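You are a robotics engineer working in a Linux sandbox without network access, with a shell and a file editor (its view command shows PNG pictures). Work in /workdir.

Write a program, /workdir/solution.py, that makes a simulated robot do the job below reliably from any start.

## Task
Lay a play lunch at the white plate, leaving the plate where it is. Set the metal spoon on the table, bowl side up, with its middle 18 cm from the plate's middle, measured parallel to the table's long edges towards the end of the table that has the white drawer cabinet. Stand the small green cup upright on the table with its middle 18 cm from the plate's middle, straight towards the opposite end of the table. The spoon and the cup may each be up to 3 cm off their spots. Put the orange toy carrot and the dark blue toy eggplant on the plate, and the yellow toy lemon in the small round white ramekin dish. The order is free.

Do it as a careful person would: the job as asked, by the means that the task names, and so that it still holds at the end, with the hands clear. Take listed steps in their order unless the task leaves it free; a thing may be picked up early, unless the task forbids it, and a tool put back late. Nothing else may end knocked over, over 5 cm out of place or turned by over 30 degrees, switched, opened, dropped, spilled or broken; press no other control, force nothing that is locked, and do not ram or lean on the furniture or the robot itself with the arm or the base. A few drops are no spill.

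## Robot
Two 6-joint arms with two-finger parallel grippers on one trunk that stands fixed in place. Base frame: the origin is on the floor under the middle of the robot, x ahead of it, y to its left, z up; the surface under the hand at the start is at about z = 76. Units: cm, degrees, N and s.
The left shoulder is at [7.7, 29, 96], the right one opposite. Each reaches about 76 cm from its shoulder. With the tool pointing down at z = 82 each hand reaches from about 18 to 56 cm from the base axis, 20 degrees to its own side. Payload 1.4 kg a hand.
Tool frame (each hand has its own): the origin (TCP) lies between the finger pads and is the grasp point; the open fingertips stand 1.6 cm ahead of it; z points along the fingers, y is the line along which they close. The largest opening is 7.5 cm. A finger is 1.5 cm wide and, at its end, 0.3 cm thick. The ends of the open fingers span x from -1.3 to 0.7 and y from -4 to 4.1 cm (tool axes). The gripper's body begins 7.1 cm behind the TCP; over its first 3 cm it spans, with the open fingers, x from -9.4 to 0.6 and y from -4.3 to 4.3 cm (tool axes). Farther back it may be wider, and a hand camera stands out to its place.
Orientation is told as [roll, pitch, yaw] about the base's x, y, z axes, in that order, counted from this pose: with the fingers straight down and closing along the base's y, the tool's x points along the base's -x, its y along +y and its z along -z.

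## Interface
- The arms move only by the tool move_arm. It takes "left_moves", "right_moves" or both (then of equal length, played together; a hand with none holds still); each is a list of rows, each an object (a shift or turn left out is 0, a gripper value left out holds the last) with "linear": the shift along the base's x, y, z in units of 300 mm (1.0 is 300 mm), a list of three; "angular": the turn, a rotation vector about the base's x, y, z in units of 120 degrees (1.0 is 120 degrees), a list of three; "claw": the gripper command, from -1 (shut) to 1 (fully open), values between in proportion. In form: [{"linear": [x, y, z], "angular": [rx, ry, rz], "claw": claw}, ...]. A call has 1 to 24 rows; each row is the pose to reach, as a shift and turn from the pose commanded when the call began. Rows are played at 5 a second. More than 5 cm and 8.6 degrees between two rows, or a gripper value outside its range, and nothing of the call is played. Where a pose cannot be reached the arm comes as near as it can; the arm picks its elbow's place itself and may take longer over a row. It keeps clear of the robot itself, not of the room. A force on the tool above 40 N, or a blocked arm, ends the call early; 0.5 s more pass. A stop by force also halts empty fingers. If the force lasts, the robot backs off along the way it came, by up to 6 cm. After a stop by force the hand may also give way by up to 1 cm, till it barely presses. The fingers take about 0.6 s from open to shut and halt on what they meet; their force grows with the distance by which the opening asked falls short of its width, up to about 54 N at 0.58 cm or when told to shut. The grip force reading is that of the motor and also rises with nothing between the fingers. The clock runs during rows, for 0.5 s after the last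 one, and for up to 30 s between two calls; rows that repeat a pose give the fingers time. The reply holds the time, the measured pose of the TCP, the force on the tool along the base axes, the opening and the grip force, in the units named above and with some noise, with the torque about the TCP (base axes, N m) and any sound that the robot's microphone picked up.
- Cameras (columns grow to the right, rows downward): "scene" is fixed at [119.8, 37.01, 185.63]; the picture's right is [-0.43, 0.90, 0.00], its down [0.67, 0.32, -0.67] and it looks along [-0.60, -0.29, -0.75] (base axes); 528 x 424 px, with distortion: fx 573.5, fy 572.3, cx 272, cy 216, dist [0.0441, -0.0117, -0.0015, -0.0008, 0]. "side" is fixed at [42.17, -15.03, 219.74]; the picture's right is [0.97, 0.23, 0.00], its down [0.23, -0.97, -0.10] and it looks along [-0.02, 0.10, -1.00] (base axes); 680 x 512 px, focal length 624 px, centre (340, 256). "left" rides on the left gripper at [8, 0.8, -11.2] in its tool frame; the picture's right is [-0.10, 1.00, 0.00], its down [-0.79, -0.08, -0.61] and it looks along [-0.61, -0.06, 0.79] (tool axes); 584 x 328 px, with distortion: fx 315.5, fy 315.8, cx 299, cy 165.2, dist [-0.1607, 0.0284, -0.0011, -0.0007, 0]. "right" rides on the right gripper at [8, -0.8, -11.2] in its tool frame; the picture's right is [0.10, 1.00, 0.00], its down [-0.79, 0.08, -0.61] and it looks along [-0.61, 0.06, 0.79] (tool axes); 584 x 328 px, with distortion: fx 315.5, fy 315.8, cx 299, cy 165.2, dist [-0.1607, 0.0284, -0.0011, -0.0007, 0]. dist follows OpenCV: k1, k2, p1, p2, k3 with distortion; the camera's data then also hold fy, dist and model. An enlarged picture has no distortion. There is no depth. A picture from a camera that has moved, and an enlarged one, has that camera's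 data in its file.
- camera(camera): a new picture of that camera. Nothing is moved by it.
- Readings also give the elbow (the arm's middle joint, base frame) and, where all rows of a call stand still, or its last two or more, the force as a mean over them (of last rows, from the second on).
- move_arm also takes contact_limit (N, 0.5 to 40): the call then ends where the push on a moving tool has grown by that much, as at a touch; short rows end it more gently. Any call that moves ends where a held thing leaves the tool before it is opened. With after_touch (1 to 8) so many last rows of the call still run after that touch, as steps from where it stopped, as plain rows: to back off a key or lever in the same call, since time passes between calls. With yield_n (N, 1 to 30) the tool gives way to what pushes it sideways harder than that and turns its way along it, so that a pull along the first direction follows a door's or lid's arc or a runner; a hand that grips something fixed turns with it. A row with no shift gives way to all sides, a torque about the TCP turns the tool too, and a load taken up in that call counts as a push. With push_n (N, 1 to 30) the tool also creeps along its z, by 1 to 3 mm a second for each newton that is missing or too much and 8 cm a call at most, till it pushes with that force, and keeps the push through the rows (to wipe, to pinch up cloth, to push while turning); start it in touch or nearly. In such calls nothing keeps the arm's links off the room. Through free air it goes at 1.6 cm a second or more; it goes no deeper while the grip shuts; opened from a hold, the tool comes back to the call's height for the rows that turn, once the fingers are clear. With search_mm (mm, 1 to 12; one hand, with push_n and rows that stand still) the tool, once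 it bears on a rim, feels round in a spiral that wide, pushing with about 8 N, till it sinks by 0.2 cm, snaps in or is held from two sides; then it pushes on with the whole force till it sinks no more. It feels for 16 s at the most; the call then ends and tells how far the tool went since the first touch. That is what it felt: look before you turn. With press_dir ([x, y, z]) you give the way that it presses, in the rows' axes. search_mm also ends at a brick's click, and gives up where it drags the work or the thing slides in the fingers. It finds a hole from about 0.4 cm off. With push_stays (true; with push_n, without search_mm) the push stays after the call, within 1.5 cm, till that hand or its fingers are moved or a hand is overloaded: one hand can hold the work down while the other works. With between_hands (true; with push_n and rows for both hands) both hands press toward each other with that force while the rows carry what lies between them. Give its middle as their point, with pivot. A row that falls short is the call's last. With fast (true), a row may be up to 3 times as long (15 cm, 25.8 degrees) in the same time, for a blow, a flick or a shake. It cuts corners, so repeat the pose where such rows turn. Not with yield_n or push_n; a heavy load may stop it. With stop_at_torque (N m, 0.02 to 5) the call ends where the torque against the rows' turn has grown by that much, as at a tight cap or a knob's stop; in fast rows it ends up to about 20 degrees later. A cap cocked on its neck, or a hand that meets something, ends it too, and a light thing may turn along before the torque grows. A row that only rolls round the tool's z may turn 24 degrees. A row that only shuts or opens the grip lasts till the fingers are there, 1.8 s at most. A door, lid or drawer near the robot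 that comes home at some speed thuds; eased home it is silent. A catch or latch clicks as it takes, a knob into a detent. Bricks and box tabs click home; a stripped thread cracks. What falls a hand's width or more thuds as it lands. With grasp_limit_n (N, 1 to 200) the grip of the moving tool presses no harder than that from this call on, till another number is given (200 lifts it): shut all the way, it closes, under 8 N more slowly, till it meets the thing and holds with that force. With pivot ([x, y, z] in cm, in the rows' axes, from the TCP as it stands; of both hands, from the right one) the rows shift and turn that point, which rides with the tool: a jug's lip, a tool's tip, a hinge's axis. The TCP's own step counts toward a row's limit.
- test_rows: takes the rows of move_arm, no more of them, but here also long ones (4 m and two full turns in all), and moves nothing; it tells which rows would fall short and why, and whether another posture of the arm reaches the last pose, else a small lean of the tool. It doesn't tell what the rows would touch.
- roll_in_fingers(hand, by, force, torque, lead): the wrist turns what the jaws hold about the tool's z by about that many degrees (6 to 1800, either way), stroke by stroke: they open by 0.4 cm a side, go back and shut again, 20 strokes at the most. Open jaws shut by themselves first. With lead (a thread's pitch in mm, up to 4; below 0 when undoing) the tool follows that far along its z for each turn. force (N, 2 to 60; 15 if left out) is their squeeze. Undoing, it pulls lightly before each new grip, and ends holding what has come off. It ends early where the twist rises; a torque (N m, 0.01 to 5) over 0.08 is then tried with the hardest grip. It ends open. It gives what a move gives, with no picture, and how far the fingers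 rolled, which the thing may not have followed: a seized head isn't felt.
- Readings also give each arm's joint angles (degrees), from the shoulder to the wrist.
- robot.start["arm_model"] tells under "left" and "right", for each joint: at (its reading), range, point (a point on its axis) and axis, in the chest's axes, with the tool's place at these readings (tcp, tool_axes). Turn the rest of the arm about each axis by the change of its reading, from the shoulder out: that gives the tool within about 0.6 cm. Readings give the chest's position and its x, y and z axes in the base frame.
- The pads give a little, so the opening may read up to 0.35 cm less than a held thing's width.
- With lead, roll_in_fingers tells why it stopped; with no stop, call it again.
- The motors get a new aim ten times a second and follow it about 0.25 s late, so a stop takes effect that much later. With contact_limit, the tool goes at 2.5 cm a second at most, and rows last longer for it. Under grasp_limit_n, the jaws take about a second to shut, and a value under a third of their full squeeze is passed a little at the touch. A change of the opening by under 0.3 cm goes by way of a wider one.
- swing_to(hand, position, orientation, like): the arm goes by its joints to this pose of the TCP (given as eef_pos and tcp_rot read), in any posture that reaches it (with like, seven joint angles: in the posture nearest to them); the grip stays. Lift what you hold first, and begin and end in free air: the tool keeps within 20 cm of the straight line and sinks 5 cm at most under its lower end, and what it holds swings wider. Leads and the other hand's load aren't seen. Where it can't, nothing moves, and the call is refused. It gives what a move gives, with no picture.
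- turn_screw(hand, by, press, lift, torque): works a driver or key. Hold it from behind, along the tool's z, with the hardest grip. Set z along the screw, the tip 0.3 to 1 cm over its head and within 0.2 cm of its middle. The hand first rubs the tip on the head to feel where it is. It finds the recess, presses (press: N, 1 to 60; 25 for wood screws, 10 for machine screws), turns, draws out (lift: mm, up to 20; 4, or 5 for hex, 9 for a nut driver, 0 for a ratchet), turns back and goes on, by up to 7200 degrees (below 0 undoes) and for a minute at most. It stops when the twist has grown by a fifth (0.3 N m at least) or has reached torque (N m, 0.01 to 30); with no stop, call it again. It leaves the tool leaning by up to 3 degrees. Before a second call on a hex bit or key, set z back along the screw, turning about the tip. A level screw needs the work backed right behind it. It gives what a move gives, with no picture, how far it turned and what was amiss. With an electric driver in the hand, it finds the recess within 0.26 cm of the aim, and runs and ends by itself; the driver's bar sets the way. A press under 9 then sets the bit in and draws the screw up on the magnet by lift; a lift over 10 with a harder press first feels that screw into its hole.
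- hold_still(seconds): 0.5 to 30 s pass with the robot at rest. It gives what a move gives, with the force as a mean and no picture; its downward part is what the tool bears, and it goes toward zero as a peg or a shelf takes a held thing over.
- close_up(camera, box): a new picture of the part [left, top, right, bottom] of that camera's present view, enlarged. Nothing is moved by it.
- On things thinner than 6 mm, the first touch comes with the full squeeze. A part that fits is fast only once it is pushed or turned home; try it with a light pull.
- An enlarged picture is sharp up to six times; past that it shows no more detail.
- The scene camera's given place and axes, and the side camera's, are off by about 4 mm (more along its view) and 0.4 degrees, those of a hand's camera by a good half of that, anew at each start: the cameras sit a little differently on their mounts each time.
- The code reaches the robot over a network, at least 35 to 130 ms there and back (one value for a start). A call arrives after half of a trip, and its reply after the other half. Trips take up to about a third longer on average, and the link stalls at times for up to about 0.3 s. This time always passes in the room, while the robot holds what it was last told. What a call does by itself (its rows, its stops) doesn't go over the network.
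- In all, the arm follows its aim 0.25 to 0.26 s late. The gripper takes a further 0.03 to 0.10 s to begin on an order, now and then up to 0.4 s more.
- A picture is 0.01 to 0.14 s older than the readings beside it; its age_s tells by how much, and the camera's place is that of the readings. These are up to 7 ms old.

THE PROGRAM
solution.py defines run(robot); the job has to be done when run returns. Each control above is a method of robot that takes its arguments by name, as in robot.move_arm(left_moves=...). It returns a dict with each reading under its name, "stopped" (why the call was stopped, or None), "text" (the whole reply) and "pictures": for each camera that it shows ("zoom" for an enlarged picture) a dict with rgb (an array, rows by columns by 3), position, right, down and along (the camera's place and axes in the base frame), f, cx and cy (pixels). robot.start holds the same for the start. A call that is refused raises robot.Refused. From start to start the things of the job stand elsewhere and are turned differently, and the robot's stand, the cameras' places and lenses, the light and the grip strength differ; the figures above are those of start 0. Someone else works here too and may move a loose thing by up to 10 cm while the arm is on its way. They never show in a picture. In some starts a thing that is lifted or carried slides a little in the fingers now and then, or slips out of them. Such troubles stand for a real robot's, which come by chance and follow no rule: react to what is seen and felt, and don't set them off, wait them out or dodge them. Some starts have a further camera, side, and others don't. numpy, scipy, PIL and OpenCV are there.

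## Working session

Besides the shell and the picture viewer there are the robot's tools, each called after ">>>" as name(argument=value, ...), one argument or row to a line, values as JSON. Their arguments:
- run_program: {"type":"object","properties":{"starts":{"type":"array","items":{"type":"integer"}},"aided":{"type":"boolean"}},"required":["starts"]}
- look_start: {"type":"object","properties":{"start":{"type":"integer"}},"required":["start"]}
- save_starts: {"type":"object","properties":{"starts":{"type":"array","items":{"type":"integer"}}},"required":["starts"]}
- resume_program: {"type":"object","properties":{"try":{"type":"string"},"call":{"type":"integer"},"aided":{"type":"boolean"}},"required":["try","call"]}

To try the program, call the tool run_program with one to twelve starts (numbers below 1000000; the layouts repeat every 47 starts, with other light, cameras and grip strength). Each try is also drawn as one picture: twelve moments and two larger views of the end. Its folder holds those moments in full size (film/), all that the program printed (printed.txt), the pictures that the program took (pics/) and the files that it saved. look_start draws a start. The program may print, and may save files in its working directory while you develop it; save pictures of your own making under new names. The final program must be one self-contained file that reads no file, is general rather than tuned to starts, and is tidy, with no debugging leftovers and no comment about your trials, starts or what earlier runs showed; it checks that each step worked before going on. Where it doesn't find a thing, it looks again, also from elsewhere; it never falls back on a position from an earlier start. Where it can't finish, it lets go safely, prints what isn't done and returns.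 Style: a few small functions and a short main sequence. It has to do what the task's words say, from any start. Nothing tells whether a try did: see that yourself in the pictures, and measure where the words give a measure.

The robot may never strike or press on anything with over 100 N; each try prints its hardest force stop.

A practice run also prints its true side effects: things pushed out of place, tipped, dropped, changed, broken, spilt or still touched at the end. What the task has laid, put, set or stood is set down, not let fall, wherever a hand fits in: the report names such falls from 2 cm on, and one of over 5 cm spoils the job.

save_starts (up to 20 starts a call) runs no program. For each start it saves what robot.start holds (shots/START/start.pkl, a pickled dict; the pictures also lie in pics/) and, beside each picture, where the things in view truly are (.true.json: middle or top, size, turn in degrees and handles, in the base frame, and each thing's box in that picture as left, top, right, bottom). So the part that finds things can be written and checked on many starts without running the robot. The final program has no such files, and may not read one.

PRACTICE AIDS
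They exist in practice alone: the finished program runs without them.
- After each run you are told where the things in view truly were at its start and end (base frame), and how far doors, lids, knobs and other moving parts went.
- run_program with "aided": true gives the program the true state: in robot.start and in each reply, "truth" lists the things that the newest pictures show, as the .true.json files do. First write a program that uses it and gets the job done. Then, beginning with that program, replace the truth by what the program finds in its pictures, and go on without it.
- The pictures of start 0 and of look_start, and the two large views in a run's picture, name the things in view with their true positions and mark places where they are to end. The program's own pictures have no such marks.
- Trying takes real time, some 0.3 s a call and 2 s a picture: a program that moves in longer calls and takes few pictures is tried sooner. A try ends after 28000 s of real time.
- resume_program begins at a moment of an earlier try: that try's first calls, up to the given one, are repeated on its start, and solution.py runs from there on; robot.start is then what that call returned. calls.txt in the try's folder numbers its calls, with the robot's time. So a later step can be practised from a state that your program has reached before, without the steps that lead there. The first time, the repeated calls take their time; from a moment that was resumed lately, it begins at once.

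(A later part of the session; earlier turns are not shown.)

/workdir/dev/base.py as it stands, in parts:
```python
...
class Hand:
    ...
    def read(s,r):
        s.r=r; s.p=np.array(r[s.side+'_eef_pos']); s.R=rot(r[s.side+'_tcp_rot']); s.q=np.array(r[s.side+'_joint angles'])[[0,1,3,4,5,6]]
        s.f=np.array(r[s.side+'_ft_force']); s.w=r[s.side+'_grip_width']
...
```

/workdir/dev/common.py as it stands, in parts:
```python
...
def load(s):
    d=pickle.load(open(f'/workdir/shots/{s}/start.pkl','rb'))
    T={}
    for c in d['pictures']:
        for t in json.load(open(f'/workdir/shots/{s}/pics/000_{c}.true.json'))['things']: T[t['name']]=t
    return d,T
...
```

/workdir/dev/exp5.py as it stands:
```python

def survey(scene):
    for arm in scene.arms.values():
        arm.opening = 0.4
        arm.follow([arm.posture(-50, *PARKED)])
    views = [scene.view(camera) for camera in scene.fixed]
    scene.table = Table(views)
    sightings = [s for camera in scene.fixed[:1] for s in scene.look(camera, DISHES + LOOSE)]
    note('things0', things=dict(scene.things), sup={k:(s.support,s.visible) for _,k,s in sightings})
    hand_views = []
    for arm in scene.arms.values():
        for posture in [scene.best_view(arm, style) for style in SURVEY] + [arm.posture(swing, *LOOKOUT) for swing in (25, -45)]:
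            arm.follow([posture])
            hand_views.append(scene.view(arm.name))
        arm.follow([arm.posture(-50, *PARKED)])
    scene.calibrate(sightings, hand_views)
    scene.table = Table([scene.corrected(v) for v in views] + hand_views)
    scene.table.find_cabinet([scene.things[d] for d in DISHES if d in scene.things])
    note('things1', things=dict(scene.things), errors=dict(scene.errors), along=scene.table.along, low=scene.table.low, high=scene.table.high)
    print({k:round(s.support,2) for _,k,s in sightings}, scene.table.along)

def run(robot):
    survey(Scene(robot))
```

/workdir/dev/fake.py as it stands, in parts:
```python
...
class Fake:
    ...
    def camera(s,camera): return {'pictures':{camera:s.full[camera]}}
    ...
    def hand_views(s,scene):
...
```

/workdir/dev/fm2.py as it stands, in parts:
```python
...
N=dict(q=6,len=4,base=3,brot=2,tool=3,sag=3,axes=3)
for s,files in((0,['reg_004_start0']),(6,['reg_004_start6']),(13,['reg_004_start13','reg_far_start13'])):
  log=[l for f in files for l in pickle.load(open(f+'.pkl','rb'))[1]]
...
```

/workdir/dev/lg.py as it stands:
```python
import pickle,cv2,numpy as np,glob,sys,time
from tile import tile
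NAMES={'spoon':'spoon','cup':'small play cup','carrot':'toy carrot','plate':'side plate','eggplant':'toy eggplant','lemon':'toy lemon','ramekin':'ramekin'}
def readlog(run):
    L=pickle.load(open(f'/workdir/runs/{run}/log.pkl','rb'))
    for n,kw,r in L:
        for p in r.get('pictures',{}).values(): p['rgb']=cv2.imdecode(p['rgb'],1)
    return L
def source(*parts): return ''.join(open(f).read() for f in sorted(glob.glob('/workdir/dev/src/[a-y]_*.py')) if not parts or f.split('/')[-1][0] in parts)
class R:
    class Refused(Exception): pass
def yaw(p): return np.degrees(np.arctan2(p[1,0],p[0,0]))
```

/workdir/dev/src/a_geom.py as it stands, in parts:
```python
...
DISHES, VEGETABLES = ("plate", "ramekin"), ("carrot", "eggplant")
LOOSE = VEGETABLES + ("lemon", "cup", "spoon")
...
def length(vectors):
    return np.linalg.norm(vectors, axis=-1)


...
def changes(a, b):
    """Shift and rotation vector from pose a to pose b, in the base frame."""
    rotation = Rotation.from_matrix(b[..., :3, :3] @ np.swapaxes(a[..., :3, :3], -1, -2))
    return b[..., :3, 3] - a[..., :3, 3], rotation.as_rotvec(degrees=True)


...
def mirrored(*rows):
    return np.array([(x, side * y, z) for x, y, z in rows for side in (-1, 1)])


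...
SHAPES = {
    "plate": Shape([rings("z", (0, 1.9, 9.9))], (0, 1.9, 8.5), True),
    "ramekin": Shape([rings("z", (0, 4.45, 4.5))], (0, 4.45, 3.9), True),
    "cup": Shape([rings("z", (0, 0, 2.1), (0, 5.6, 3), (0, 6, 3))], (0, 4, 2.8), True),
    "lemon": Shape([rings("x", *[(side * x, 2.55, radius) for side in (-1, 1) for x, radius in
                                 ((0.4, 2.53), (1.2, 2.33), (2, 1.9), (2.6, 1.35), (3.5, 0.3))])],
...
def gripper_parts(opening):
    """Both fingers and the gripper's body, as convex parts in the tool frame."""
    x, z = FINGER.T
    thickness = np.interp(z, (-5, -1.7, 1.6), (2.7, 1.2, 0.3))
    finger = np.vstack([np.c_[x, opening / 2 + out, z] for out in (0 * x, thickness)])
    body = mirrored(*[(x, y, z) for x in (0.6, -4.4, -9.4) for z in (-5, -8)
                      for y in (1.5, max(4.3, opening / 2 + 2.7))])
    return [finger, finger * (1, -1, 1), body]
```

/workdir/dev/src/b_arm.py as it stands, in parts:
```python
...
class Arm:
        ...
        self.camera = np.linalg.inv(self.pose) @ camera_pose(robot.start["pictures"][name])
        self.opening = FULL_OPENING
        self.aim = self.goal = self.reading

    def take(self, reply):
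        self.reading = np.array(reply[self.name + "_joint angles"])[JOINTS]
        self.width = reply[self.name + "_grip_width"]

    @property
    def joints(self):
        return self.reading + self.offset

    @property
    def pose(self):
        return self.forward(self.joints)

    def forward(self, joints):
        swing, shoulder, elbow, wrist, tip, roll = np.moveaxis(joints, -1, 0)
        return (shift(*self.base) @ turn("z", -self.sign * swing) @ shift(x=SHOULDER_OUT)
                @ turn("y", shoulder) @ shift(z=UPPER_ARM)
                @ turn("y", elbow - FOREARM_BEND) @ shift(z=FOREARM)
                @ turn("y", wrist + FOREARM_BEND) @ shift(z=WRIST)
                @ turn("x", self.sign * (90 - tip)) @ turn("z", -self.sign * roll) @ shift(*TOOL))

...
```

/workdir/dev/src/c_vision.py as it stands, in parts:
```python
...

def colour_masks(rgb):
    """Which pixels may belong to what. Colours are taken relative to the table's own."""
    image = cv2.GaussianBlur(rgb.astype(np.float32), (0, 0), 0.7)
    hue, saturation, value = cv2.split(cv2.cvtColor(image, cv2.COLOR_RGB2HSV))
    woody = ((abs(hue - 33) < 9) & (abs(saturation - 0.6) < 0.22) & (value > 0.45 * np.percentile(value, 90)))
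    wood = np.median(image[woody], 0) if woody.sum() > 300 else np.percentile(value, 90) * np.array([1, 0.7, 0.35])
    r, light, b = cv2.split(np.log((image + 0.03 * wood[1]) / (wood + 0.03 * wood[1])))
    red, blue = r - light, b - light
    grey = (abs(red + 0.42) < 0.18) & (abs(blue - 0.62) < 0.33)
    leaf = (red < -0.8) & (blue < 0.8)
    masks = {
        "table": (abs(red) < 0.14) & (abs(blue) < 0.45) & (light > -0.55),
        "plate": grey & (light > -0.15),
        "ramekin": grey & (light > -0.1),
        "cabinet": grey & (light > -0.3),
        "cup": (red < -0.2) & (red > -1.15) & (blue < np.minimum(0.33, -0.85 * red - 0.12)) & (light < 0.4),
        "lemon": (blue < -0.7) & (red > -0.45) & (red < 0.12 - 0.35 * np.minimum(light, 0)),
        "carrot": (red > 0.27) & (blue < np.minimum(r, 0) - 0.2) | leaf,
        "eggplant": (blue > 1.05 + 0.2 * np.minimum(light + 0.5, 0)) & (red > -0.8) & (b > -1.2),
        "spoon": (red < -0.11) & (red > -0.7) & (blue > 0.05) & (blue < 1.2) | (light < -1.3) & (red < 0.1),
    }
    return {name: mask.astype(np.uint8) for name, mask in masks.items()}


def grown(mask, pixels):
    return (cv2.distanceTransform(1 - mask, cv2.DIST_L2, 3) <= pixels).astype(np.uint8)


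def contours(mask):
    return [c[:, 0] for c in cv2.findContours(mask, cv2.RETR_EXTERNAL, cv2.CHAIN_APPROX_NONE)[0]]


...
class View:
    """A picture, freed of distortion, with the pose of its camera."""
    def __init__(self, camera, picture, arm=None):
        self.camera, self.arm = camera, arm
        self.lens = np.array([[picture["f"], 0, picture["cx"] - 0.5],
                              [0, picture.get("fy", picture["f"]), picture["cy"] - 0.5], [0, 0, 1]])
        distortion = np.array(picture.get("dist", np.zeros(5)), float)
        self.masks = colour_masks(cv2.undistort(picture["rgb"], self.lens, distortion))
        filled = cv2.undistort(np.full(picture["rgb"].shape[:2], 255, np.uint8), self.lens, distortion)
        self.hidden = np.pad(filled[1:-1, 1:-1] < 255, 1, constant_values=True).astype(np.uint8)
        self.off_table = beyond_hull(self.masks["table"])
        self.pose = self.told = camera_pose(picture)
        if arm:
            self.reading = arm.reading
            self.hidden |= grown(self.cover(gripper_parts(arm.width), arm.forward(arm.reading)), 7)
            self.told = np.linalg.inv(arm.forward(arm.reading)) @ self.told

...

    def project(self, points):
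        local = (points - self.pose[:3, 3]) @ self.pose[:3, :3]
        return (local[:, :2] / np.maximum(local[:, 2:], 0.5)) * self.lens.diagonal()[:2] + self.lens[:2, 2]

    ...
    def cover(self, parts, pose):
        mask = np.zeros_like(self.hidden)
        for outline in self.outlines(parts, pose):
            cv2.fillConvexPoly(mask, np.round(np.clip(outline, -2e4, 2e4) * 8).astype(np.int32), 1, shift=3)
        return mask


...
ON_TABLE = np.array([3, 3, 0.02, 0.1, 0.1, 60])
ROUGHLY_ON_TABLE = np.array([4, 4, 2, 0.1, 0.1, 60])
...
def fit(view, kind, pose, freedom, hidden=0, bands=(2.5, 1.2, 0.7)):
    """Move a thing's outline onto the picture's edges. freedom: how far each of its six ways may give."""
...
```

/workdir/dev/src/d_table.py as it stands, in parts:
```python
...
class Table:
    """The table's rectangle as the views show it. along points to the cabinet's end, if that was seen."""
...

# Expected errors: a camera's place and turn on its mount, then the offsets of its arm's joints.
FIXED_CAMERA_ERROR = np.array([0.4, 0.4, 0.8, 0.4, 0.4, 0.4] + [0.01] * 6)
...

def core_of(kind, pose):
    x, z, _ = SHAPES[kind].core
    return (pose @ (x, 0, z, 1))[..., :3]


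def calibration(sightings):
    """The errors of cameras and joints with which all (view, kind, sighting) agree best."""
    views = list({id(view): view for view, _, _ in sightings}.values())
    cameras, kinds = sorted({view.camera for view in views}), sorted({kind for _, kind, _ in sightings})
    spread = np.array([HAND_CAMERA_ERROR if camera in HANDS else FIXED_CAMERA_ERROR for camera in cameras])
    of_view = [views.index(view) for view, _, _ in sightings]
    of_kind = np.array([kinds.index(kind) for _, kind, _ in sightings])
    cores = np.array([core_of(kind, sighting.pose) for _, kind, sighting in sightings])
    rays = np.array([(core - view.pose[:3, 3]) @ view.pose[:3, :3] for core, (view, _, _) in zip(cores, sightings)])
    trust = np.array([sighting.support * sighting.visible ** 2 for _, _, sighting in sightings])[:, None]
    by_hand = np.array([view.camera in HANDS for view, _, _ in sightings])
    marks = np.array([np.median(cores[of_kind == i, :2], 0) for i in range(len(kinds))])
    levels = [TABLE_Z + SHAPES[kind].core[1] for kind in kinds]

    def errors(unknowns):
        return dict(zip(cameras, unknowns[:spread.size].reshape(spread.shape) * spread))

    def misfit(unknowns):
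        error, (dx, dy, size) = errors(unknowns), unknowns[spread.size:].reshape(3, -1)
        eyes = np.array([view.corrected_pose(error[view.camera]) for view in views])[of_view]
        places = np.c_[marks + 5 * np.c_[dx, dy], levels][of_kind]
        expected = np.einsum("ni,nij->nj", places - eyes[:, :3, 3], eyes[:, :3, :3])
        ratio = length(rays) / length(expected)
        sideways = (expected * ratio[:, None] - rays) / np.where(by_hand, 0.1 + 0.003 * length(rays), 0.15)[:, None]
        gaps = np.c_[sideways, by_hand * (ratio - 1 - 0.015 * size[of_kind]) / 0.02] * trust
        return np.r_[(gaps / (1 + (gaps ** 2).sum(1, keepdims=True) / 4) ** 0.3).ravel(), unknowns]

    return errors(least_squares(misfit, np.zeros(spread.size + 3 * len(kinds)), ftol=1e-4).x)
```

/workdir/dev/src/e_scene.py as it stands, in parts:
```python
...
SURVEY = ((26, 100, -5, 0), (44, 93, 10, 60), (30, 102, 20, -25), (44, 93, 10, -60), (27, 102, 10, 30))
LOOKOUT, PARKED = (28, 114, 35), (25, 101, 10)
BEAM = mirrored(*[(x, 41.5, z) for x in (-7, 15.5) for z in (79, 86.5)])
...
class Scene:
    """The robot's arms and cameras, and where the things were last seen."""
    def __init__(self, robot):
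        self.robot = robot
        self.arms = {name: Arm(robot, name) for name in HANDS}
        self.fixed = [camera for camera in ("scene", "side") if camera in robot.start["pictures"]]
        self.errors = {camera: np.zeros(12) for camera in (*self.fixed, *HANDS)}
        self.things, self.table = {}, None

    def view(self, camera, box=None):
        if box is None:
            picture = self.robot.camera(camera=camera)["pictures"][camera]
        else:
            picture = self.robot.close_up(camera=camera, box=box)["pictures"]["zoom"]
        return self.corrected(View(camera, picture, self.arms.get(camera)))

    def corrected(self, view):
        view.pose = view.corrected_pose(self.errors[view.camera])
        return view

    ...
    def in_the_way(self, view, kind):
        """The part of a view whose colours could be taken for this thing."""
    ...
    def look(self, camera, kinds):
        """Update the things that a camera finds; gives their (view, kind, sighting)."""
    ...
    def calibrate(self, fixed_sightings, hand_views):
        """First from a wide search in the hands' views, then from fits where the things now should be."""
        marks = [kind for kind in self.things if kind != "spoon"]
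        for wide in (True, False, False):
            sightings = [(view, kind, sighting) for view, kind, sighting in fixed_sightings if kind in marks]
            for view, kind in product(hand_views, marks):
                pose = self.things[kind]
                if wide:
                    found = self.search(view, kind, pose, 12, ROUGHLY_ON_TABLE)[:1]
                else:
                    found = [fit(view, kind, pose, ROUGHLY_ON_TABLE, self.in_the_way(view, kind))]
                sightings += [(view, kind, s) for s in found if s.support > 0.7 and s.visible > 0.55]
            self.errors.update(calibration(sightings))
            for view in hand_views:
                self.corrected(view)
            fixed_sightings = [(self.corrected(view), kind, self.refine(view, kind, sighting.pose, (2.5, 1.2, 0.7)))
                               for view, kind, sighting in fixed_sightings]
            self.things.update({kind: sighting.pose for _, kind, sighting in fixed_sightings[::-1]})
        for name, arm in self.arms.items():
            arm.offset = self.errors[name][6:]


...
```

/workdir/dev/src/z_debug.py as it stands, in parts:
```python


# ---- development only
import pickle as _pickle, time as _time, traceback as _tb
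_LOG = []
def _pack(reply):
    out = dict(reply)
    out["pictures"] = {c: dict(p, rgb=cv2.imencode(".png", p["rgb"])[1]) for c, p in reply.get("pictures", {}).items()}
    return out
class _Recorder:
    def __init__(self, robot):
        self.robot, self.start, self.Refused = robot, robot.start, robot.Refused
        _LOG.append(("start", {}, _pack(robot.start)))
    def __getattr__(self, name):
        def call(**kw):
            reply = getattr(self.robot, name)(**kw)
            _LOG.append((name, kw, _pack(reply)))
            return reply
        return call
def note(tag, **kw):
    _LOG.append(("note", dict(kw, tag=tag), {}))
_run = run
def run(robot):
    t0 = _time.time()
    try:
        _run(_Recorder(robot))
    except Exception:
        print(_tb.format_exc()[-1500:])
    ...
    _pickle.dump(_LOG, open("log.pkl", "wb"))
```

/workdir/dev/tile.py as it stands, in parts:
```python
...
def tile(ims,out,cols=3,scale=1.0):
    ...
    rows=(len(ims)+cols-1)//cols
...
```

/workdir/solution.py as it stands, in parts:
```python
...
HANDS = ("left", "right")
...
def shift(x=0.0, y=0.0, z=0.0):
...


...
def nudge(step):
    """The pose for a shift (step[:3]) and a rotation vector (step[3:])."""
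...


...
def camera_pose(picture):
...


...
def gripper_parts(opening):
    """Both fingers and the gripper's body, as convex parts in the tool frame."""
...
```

```bash
cd /workdir/dev; python3 - <<'E'
p='/workdir/dev/src/c_vision.py';s=open(p).read()
i=s.index("        self.pose = self.told = camera_pose");j=s.index("    def project(")
s=s[:i]+'''        self.told = arm.camera if arm else camera_pose(picture)
        self.joints = arm.joints if arm else None
        self.pose = self.corrected_pose(NO_ERROR)
        if arm:
            self.hidden |= grown(self.cover(gripper_parts(arm.width), arm.pose), 7)

    def corrected_pose(self, error):
        pose = self.told @ nudge(error[:6])
        return shift(*error[12:]) @ self.arm.forward(self.joints + error[6:12]) @ pose if self.arm else pose

'''+s[j:]
s=s.replace('''def colour_masks(rgb):''','''# An error vector holds a camera's shift and turn on its mount (6) and, for a hand's camera,
# the offsets of the arm's joints (6) and the shift of the arm's base (3).
NO_ERROR = np.zeros(15)


def colour_masks(rgb):''')
open(p,'w').write(s)
p='/workdir/dev/src/b_arm.py';s=open(p).read()
s=s.replace('''    @property
    def joints''','''    def correct(self, error):
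        self.camera = self.camera @ nudge(error[:6])
        self.offset, self.base = self.offset + error[6:12], self.base + error[12:]

    @property
    def joints''')
open(p,'w').write(s)
p='/workdir/dev/src/d_table.py';s=open(p).read()
i=s.index("# Expected errors");j=s.index("def core_of")
s=s[:i]+'''# How large the errors are expected to be. The stand's error shifts both arms alike.
FIXED_CAMERA_ERROR = np.array([0.4, 0.4, 0.8, 0.4, 0.4, 0.4] + [0] * 9)
HAND_CAMERA_ERROR = np.array([0.15, 0.15, 0.15, 0.25, 0.25, 0.25, 0.5, 0.4, 0.6, 3.0, 2.0, 2.5, 0.4, 0.15, 0.15])
STAND_ERROR = np.array([1.0, 1.0, 0.7])


'''+s[j:]
s=s.replace('''        return dict(zip(cameras, unknowns[:spread.size].reshape(spread.shape) * spread))
''','''        stand = np.r_[np.zeros(12), unknowns[-3:] * STAND_ERROR]
        return dict(zip(cameras, unknowns[:spread.size].reshape(spread.shape) * spread + stand))
''').replace("unknowns[spread.size:].reshape(3, -1)","unknowns[spread.size:-3].reshape(3, -1)").replace("spread.size + 3 * len(kinds))","spread.size + 3 * len(kinds) + 3)")
open(p,'w').write(s)
p='/workdir/dev/src/e_scene.py';s=open(p).read()
s=s.replace("{camera: np.zeros(12) for camera in (*self.fixed, *HANDS)}","{}").replace("self.errors[view.camera]","self.errors.get(view.camera, NO_ERROR)")
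s=s.replace("            arm.offset = self.errors[name][6:]","            arm.correct(self.errors.pop(name, NO_ERROR))")
s=s.replace("LOOKOUT, PARKED","LOOKOUT, PARKED")
open(p,'w').write(s)
s=open('exp5.py').read()
s=s.replace("errors=dict(scene.errors),","arms={n:(a.base,a.offset,a.camera) for n,a in scene.arms.items()},").replace("scene.fixed[:1] for s","scene.fixed[::-1] for s")
open('exp5.py','w').write(s)
E
cat src/[a-e]_*.py exp5.py src/z_debug.py > ../solution.py
```

```text
(no output)
```

>>> run_program(
  starts=[0,6,13,3,11],
  aided=true,
)

```text
start 0: the program ran to its end; ended at 54 s after 50 calls; force stops 0; side effects: none; picture: runs/008_start0/film.png
truly, at the start (base frame, cm): spoon middle [27.5, -14.7, 76.9], turned -30.0 degrees; work table top [80.0, -25.0, 76.0], turned -90.0 degrees; small play cup middle [38.2, 32.8, 79.0], turned 3.0 degrees; toy carrot middle [30.0, 13.8, 78.0], turned -17.0 degrees; side plate middle [50.9, 11.9, 77.0], turned -90.0 degrees; toy eggplant middle [27.1, 26.2, 77.6], turned 48.0 degrees; toy lemon middle [39.6, -35.5, 78.5], turned -78.0 degrees; ramekin middle [57.1, -35.5, 78.3], turned 142.0 degrees
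truly, at the end (base frame, cm): spoon middle [27.5, -14.7, 76.9], turned -30.0 degrees; work table top [80.0, -25.0, 76.0], turned -90.0 degrees; small play cup middle [38.2, 32.8, 79.0], turned 3.0 degrees; toy carrot middle [30.0, 13.8, 78.0], turned -17.0 degrees; side plate middle [50.9, 11.9, 77.0], turned -90.0 degrees; toy eggplant middle [27.1, 26.2, 77.6], turned 48.0 degrees; toy lemon middle [39.6, -35.5, 78.5], turned -78.0 degrees; ramekin middle [57.1, -35.5, 78.3], turned 142.0 degrees; recorder power switch middle [27.9, -87.9, 82.4], turned to -11.0 degrees (shut -11.0, open 11.0); memory stick middle [33.9, -87.9, 83.9], turned -90.0 degrees
truly, parts that move: recorder power switch turns from -11 (shut) to 11 (open) degrees: -11 at the start, -11 to -11 on the way, -11 at the end
{'plate': 1.0, 'ramekin': 1.0, 'carrot': 0.94, 'eggplant': 1.0, 'lemon': 1.0, 'cup': 0.88, 'spoon': 0.98} [ 0. -1. -0.]
real 148 cpu 48 calls 53

start 6: the program ran to its end; ended at 52 s after 50 calls; force stops 0; side effects: none; picture: runs/008_start6/film.png
truly, at the start (base frame, cm): spoon middle [47.9, -6.0, 76.9], turned -30.0 degrees; work table top [85.0, -20.0, 76.0], turned -90.0 degrees; small play cup middle [43.6, 35.5, 79.0], turned 138.0 degrees; toy carrot middle [27.6, 12.1, 78.0], turned -82.0 degrees; side plate middle [60.2, 13.4, 77.0], turned -90.0 degrees; toy eggplant middle [37.5, 12.9, 77.6], turned 77.0 degrees; toy lemon middle [31.3, -35.6, 78.5], turned 167.0 degrees; ramekin middle [49.0, -21.2, 78.3], turned 106.0 degrees; recorder power switch middle [32.9, -82.9, 82.4], turned to -11.0 degrees (shut -11.0, open 11.0); memory stick middle [38.9, -82.9, 83.9], turned -90.0 degrees
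truly, at the end (base frame, cm): spoon middle [47.9, -6.0, 76.9], turned -30.0 degrees; work table top [85.0, -20.0, 76.0], turned -90.0 degrees; small play cup middle [43.6, 35.5, 79.0], turned 138.0 degrees; toy carrot middle [27.6, 12.1, 78.0], turned -82.0 degrees; side plate middle [60.2, 13.4, 77.0], turned -90.0 degrees; toy eggplant middle [37.5, 12.9, 77.6], turned 77.0 degrees; toy lemon middle [31.3, -35.6, 78.5], turned 167.0 degrees; ramekin middle [49.0, -21.2, 78.3], turned 106.0 degrees; recorder power switch middle [32.9, -82.9, 82.4], turned to -11.0 degrees (shut -11.0, open 11.0); memory stick middle [38.9, -82.9, 83.9], turned -90.0 degrees
truly, parts that move: recorder power switch turns from -11 (shut) to 11 (open) degrees: -11 at the start, -11 to -11 on the way, -11 at the end
{'plate': 1.0, 'ramekin': 1.0, 'carrot': 0.87, 'eggplant': 1.0, 'lemon': 1.0, 'cup': 0.86, 'spoon': 0.99} [ 0. -1. -0.]
real 129 cpu 50 calls 53

start 13: the program ran to its end; ended at 61 s after 50 calls; force stops 0; side effects: none; picture: runs/008_start13/film.png
truly, at the start (base frame, cm): spoon middle [44.5, -16.4, 76.9], turned -30.0 degrees; work table top [85.0, -20.0, 76.0], turned -90.0 degrees; small play cup middle [50.8, 37.6, 79.0], turned -163.0 degrees; toy carrot middle [33.5, 2.0, 78.0], turned -85.0 degrees; side plate middle [60.1, 13.9, 77.0], turned -90.0 degrees; toy eggplant middle [34.0, 26.8, 77.6], turned 89.0 degrees; toy lemon middle [28.5, -32.2, 78.5], turned -106.0 degrees; ramekin middle [44.8, -37.3, 78.3], turned -167.0 degrees
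truly, at the end (base frame, cm): spoon middle [44.5, -16.4, 76.9], turned -30.0 degrees; work table top [85.0, -20.0, 76.0], turned -90.0 degrees; small play cup middle [50.8, 37.6, 79.0], turned -163.0 degrees; toy carrot middle [33.5, 2.0, 78.0], turned -85.0 degrees; side plate middle [60.1, 13.9, 77.0], turned -90.0 degrees; toy eggplant middle [34.0, 26.8, 77.6], turned 89.0 degrees; toy lemon middle [28.5, -32.2, 78.5], turned -106.0 degrees; ramekin middle [44.8, -37.3, 78.3], turned -167.0 degrees; recorder power switch middle [32.9, -82.9, 82.4], turned to -11.0 degrees (shut -11.0, open 11.0); memory stick middle [38.9, -82.9, 83.9], turned -90.0 degrees
truly, parts that move: recorder power switch turns from -11 (shut) to 11 (open) degrees: -11 at the start, -11 to -11 on the way, -11 at the end
{'plate': 1.0, 'ramekin': 1.0, 'carrot': 0.88, 'eggplant': 1.0, 'lemon': 1.0, 'cup': 0.78, 'spoon': 0.95} [ 0. -1. -0.]
real 153 cpu 50 calls 53

start 3: the program ran to its end; ended at 59 s after 52 calls; force stops 0; side effects: none; picture: runs/008_start3/film.png
truly, at the start (base frame, cm): spoon middle [38.0, 17.3, 76.9], turned 15.0 degrees; work table top [81.3, 46.0, 76.0], turned -45.0 degrees; small play cup middle [12.4, 51.2, 79.0], turned 172.0 degrees; toy carrot middle [23.5, 28.7, 78.0], turned 73.0 degrees; side plate middle [51.3, 50.8, 77.0], turned -45.0 degrees; toy eggplant middle [20.2, 43.1, 77.6], turned -169.0 degrees; toy lemon middle [47.7, 3.8, 78.5], turned 140.0 degrees; ramekin middle [68.9, 16.6, 78.3], turned -59.0 degrees
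truly, at the end (base frame, cm): spoon middle [38.0, 17.3, 76.9], turned 15.0 degrees; work table top [81.3, 46.0, 76.0], turned -45.0 degrees; small play cup middle [12.4, 51.2, 79.0], turned 172.0 degrees; toy carrot middle [23.5, 28.7, 78.0], turned 73.0 degrees; side plate middle [51.3, 50.8, 77.0], turned -45.0 degrees; toy eggplant middle [20.2, 43.1, 77.6], turned -169.0 degrees; toy lemon middle [47.7, 3.8, 78.5], turned 140.0 degrees; ramekin middle [68.9, 16.6, 78.3], turned -59.0 degrees
{'plate': 1.0, 'ramekin': 1.0, 'carrot': 0.87, 'eggplant': 1.0, 'lemon': 1.0, 'cup': 0.84, 'spoon': 0.96} [ 0.70710678 -0.70710678 -0.        ]
real 129 cpu 43 calls 55

start 11: the program ran to its end; ended at 58 s after 52 calls; force stops 0; side effects: none; picture: runs/008_start11/film.png
truly, at the start (base frame, cm): spoon middle [29.0, -34.1, 76.9], turned -75.0 degrees; work table top [42.4, -77.8, 76.0], turned -135.0 degrees; small play cup middle [45.4, 1.3, 79.0], turned -41.0 degrees; toy carrot middle [32.8, -11.8, 78.0], turned -133.0 degrees; side plate middle [49.9, -51.5, 77.0], turned -135.0 degrees; toy eggplant middle [41.9, -13.8, 77.6], turned 23.0 degrees; toy lemon middle [-1.6, -53.8, 78.5], turned -141.0 degrees; ramekin middle [2.6, -65.5, 78.3], turned -172.0 degrees
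truly, at the end (base frame, cm): spoon middle [29.0, -34.1, 76.9], turned -75.0 degrees; work table top [42.4, -77.8, 76.0], turned -135.0 degrees; small play cup middle [45.4, 1.3, 79.0], turned -41.0 degrees; toy carrot middle [32.8, -11.8, 78.0], turned -133.0 degrees; side plate middle [49.9, -51.5, 77.0], turned -135.0 degrees; toy eggplant middle [41.9, -13.8, 77.6], turned 23.0 degrees; toy lemon middle [-1.6, -53.8, 78.5], turned -141.0 degrees; ramekin middle [2.6, -65.5, 78.3], turned -172.0 degrees
{'plate': 1.0, 'ramekin': 1.0, 'carrot': 0.88, 'eggplant': 1.0, 'lemon': 1.0, 'cup': 0.88, 'spoon': 1.0} [-0.69465837 -0.7193398  -0.        ]
real 159 cpu 52 calls 55
```

```bash
cd /workdir/dev; cat > tc.py <<'E'
from fake import *
import os
exec(source(*'abcde'))
np.set_printoptions(precision=1,suppress=True,linewidth=200,floatmode='fixed')
_cal=calibration
def calibration(s):
    global NS; NS=s; return _cal(s)
exec(os.environ.get('PATCH',''))
REG={0:['reg_004_start0'],6:['reg_004_start6'],13:['reg_004_start13','reg_far_start13']}
for run in sys.argv[1:]:
    f=Fake(run);sc=Scene(f);t0=time.time();T=f.truth;s=int(run.split('start')[1])
    cams=sc.fixed[::-1] if os.environ.get('SIDE') else ['scene']
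    views=[sc.view(c) for c in cams];sc.table=Table(views)
    S=[x for c in cams[::-1] for x in sc.look(c,DISHES+LOOSE)]
    H=[]
    for c,p,q,w in f.hand_views(sc):
        a=sc.arms[c];a.reading,a.width=q,w;H.append(View(c,p,a))
    sc.calibrate(S,H)
    E=np.array([p[:2,3]-T[NAMES[k]]['centre'][:2] for k,p in sc.things.items()]);XY=np.array([p[:2,3] for p in sc.things.values()])
    A=np.array([[[1,0,-y],[0,1,x]] for x,y in XY]).reshape(-1,3);g=np.linalg.lstsq(A,E.ravel())[0]
    print(run,'gauge',g*[1,1,57],'things rms %.2f'%np.sqrt(((A@g-E.ravel())**2).mean()),'n',[sum(v.camera==c for v,_,_ in NS) for c in HANDS],'t',round(time.time()-t0))
    for n,a in sc.arms.items():
        o=f'   {n[0]} {a.offset} {a.base}'
        L=[l for x in REG.get(s,[]) for l in pickle.load(open(x+'.pkl','rb'))[1] if l['side']==n and l['ncc']>.7]
        if len(L)>5:
            D=[]
            for l in L:
                P=camera_pose(l['pic']);P[:3,3]+=l['x'][:3];P[:3,:3]=Rotation.from_rotvec(l['x'][3:],degrees=True).as_matrix()@P[:3,:3]
                true=P@np.linalg.inv(a.camera);d,w=changes(true,a.forward(l['q']+a.offset));x,y=true[:2,3]
                D.append(np.r_[d-[g[0]-g[2]*y,g[1]+g[2]*x,0],w-[0,0,g[2]*57]])
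            o+=' err mean '+str(np.mean(D,0).round(2).tolist())+' sd '+str(np.std(D,0))
        print(o)
    if os.environ.get('V'):
      for v,k,s in NS:
        m=(core_of(k,s.pose)-v.pose[:3,3])@v.pose[:3,:3];est=(core_of(k,sc.things[k])-v.pose[:3,3])@v.pose[:3,:3]
        if v.arm: print(v.camera[0],H.index(v),k[:3],f'{s.support:.2f} {s.visible:.2f} d {length(est):.0f} ratio {length(m)/length(est):.3f}',(m/length(m)*length(est)-est)[:2])
      out=[]
      for v,(c,p,_,_) in zip(H,f.hand_views(Scene(f))):
        im=cv2.undistort(p['rgb'],v.lens,p['dist']);cv2.drawContours(im,[c[:,None] for c in contours(v.hidden*np.pad(np.ones((324,580),np.uint8),2))],-1,(255,0,255),1)
        for k,p in sc.things.items(): cv2.drawContours(im,[c[:,None] for c in contours(v.cover(SHAPES[k].parts,p))],-1,(0,255,255) if any(a is v and b==k for a,b,_ in NS) else (255,0,0),1)
        out.append(im)
      tile(out,'t.png',3,.8)
E
V=1 python3 tc.py 008_start0 > o0.txt 2>&1 & python3 tc.py 008_start{6,13} >o1.txt 2>&1; wait; cat o0.txt o1.txt
```

```text
008_start0 gauge [-0.9 -0.2 -0.2] things rms 0.14 n [17, 18] t 47
   l [0.0 0.2 0.3 4.6 0.5 0.6] [ 7.1 30.0 95.8] err mean [0.6, 0.53, 0.1, -0.43, 0.21, 0.0] sd [0.2 0.2 0.2 0.2 0.4 0.1]
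   r [ 0.0  0.1  0.2  3.1  1.3 -1.3] [  6.9 -30.2  95.8] err mean [0.98, 0.31, 0.17, 0.13, 0.65, 0.57] sd [0.2 0.2 0.3 0.2 0.7 0.2]
l 0 car 0.98 0.79 d 36 ratio 1.023 [-0.2 -0.3]
l 0 lem 0.99 0.74 d 69 ratio 0.988 [ 0.0 -0.3]
l 0 cup 1.00 1.00 d 37 ratio 0.962 [-0.1 -0.2]
l 1 pla 1.00 0.74 d 32 ratio 0.985 [-0.0  0.0]
l 1 car 0.90 0.95 d 35 ratio 1.023 [-0.1 -0.0]
l 2 pla 1.00 0.92 d 47 ratio 0.992 [-0.2  0.2]
l 2 car 0.80 0.59 d 36 ratio 1.093 [0.6 0.4]
l 2 lem 1.00 1.00 d 63 ratio 0.988 [0.2 0.1]
l 3 pla 1.00 0.68 d 44 ratio 0.989 [-0.3  0.0]
l 3 ram 1.00 1.00 d 53 ratio 1.001 [0.0 0.1]
l 3 car 0.79 0.74 d 34 ratio 0.987 [-0.2 -0.0]
l 3 lem 1.00 0.58 d 43 ratio 0.929 [ 0.1 -0.2]
l 4 car 0.90 1.00 d 40 ratio 1.024 [-0.2  0.1]
l 4 lem 0.98 1.00 d 78 ratio 0.992 [-0.1  0.3]
l 4 cup 1.00 0.56 d 34 ratio 0.965 [-0.2  0.1]
l 5 ram 1.00 1.00 d 81 ratio 1.019 [0.0 0.0]
l 5 lem 1.00 1.00 d 75 ratio 0.985 [ 0.2 -0.1]
r 7 ram 1.00 1.00 d 46 ratio 1.013 [ 0.1 -0.2]
r 7 car 0.86 0.87 d 52 ratio 0.981 [ 0.1 -0.5]
r 7 lem 1.00 1.00 d 38 ratio 0.987 [-0.0 -0.1]
r 8 ram 1.00 0.56 d 25 ratio 1.017 [-0.4  0.1]
r 8 car 0.89 1.00 d 60 ratio 1.020 [ 0.2 -0.1]
r 8 egg 0.99 0.94 d 74 ratio 1.052 [0.1 0.1]
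r 8 cup 1.00 0.56 d 76 ratio 1.035 [0.1 0.0]
r 9 car 0.87 1.00 d 44 ratio 1.000 [-0.0  0.1]
r 9 egg 1.00 1.00 d 54 ratio 1.022 [-0.1  0.3]
r 9 cup 0.98 1.00 d 59 ratio 1.021 [-0.1  0.3]
r 10 ram 1.00 0.63 d 38 ratio 1.007 [ 0.5 -0.1]
r 10 lem 0.88 1.00 d 35 ratio 0.956 [ 0.5 -0.0]
r 11 ram 1.00 1.00 d 44 ratio 1.007 [0.0 0.1]
r 11 car 0.90 1.00 d 57 ratio 1.000 [ 0.0 -0.1]
r 11 egg 1.00 1.00 d 70 ratio 1.043 [0.0 0.1]
r 11 cup 0.97 1.00 d 74 ratio 1.038 [-0.0  0.0]
r 12 pla 1.00 0.81 d 62 ratio 0.989 [-0.2 -0.4]
r 12 cup 1.00 0.79 d 72 ratio 1.043 [-0.1 -0.4]
008_start6 gauge [ 0.7 -0.2  0.1] things rms 0.10 n [21, 20] t 51
   l [-0.9  0.2 -0.2  0.8 -1.9  2.9] [ 6.7 29.9 95.9] err mean [-0.21, -0.7, -0.08, -0.22, 0.53, 0.13] sd [0.1 0.1 0.1 0.2 0.3 0.1]
   r [-0.4  0.1  0.1 -3.0 -2.4  1.9] [  5.8 -30.4  95.8]
008_start13 gauge [-0.3  0.3 -0.1] things rms 0.05 n [21, 18] t 42
   l [-0.3  0.2  0.1  1.8 -1.0  0.5] [ 6.8 30.3 95.9] err mean [-0.33, -0.24, 0.01, -0.17, 0.54, -0.07] sd [0.1 0.2 0.1 0.3 0.3 0.2]
   r [-0.5  0.3  0.2  2.5 -1.7  1.6] [  6.7 -29.9  95.9] err mean [-0.47, -0.02, -0.06, -0.01, 0.6, 0.12] sd [0.3 0.3 0.3 0.3 0.8 0.1]
```

View /workdir/dev/t.png

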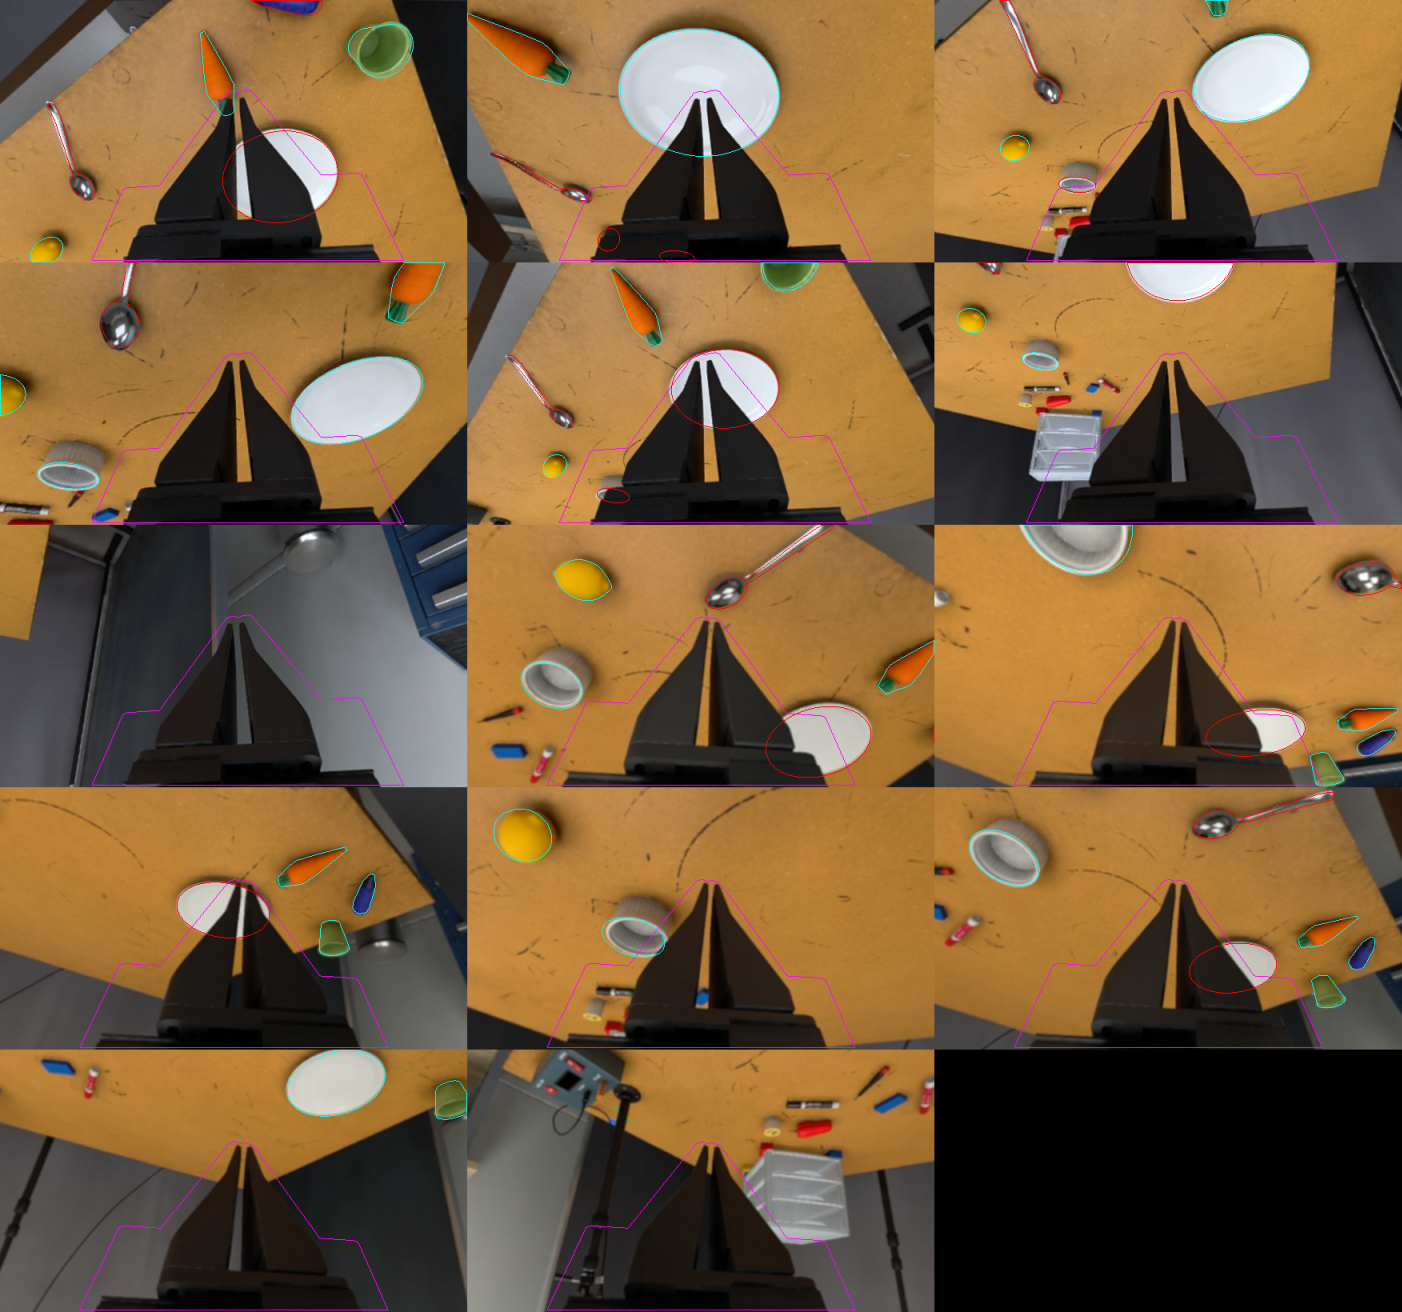

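```bash
cd /workdir/dev; python3 - <<'E'
s=open('tc.py').read()
s=s.replace("        print(o)\n","""        print(o)
        D=[]
        for l in [l for x in REG.get(s,[]) for l in pickle.load(open(x+'.pkl','rb'))[1] if l['side']==n]:
            a.reading,a.width=l['q'],7.5;v=View(n,l['pic'],a)
            for k,p in sc.things.items():
                if length(p[:3,3]-v.pose[:3,3])>42: continue
                x=fit(v,k,p,ON_TABLE,sc.in_the_way(v,k))
                if x.support>.7 and x.visible>.7: D.append(np.r_[(x.pose-p)[:2,3],fit(v,k,x.pose,ROUGHLY_ON_TABLE,sc.in_the_way(v,k),(.7,)).pose[2,3]-76])
        if D: print('      located',len(D),'mean',np.mean(D,0).round(2).tolist(),'sd',np.std(D,0).round(2).tolist())
""")
open('tc.py','w').write(s)
p='src/a_geom.py';s=open(p).read()
s=s.replace("""    body = mirrored(*[(x, y, z) for x in (0.6, -4.4, -9.4) for z in (-5, -8)
                      for y in (1.5, max(4.3, opening / 2 + 2.7))])
""","""    body = mirrored(*[(x, y, z) for x in (0.6, -4.4, -9.4) for y, z in
                      ((0, -5), (opening / 2 + 2.7, -5), (opening / 2 + 2.7, -7), (4.3, -7), (4.3, -10))])
""")
open(p,'w').write(s)
E
python3 tc.py 008_start{0,3} > o0.txt 2>&1 & python3 tc.py 008_start{6,13} >o1.txt 2>&1; wait; cat o0.txt o1.txt
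```

```text
008_start0 gauge [-0.9 -0.2 -0.2] things rms 0.14 n [18, 18] t 43
   l [0.0 0.2 0.3 4.6 0.5 0.6] [ 7.1 30.0 95.8] err mean [0.59, 0.55, 0.11, -0.43, 0.22, -0.01] sd [0.2 0.2 0.2 0.2 0.4 0.1]
      located 19 mean [-0.07, -0.09, 0.15] sd [0.13, 0.14, 0.57]
   r [ 0.0  0.1  0.2  3.1  1.3 -1.3] [  6.9 -30.2  95.8] err mean [0.98, 0.31, 0.18, 0.13, 0.66, 0.57] sd [0.2 0.2 0.3 0.2 0.7 0.2]
      located 19 mean [0.24, 0.16, 0.3] sd [0.2, 0.32, 0.37]
008_start3 gauge [ 0.4 -0.1  0.3] things rms 0.10 n [12, 14] t 34
   l [0.1 0.1 0.0 0.6 1.6 0.1] [ 6.6 29.6 96.0]
   r [ 0.3 -0.0 -0.2 -3.1 -1.0 -1.7] [  6.4 -30.3  96.0]
008_start6 gauge [ 0.7 -0.2  0.1] things rms 0.10 n [21, 20] t 43
   l [-0.9  0.2 -0.2  0.7 -1.9  2.8] [ 6.7 29.9 95.9] err mean [-0.22, -0.69, -0.07, -0.23, 0.52, 0.12] sd [0.1 0.1 0.1 0.2 0.3 0.1]
      located 34 mean [-0.12, -0.2, -0.09] sd [0.2, 0.23, 0.52]
   r [-0.4  0.1  0.1 -3.0 -2.4  1.9] [  5.7 -30.4  95.8]
      located 15 mean [-0.16, 0.02, 0.08] sd [0.22, 0.34, 0.4]
008_start13 gauge [-0.3  0.3 -0.1] things rms 0.05 n [21, 18] t 43
   l [-0.3  0.2  0.1  1.8 -1.0  0.6] [ 6.8 30.3 95.9] err mean [-0.34, -0.24, 0.01, -0.17, 0.54, -0.05] sd [0.1 0.2 0.1 0.3 0.3 0.2]
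      located 23 mean [0.07, -0.14, 0.14] sd [0.24, 0.2, 0.4]
   r [-0.5  0.3  0.2  2.5 -1.7  1.6] [  6.7 -29.9  95.9] err mean [-0.47, -0.02, -0.06, -0.0, 0.6, 0.12] sd [0.3 0.3 0.3 0.3 0.8 0.1]
      located 28 mean [-0.21, 0.17, 0.3] sd [0.55, 0.41, 0.76]
```

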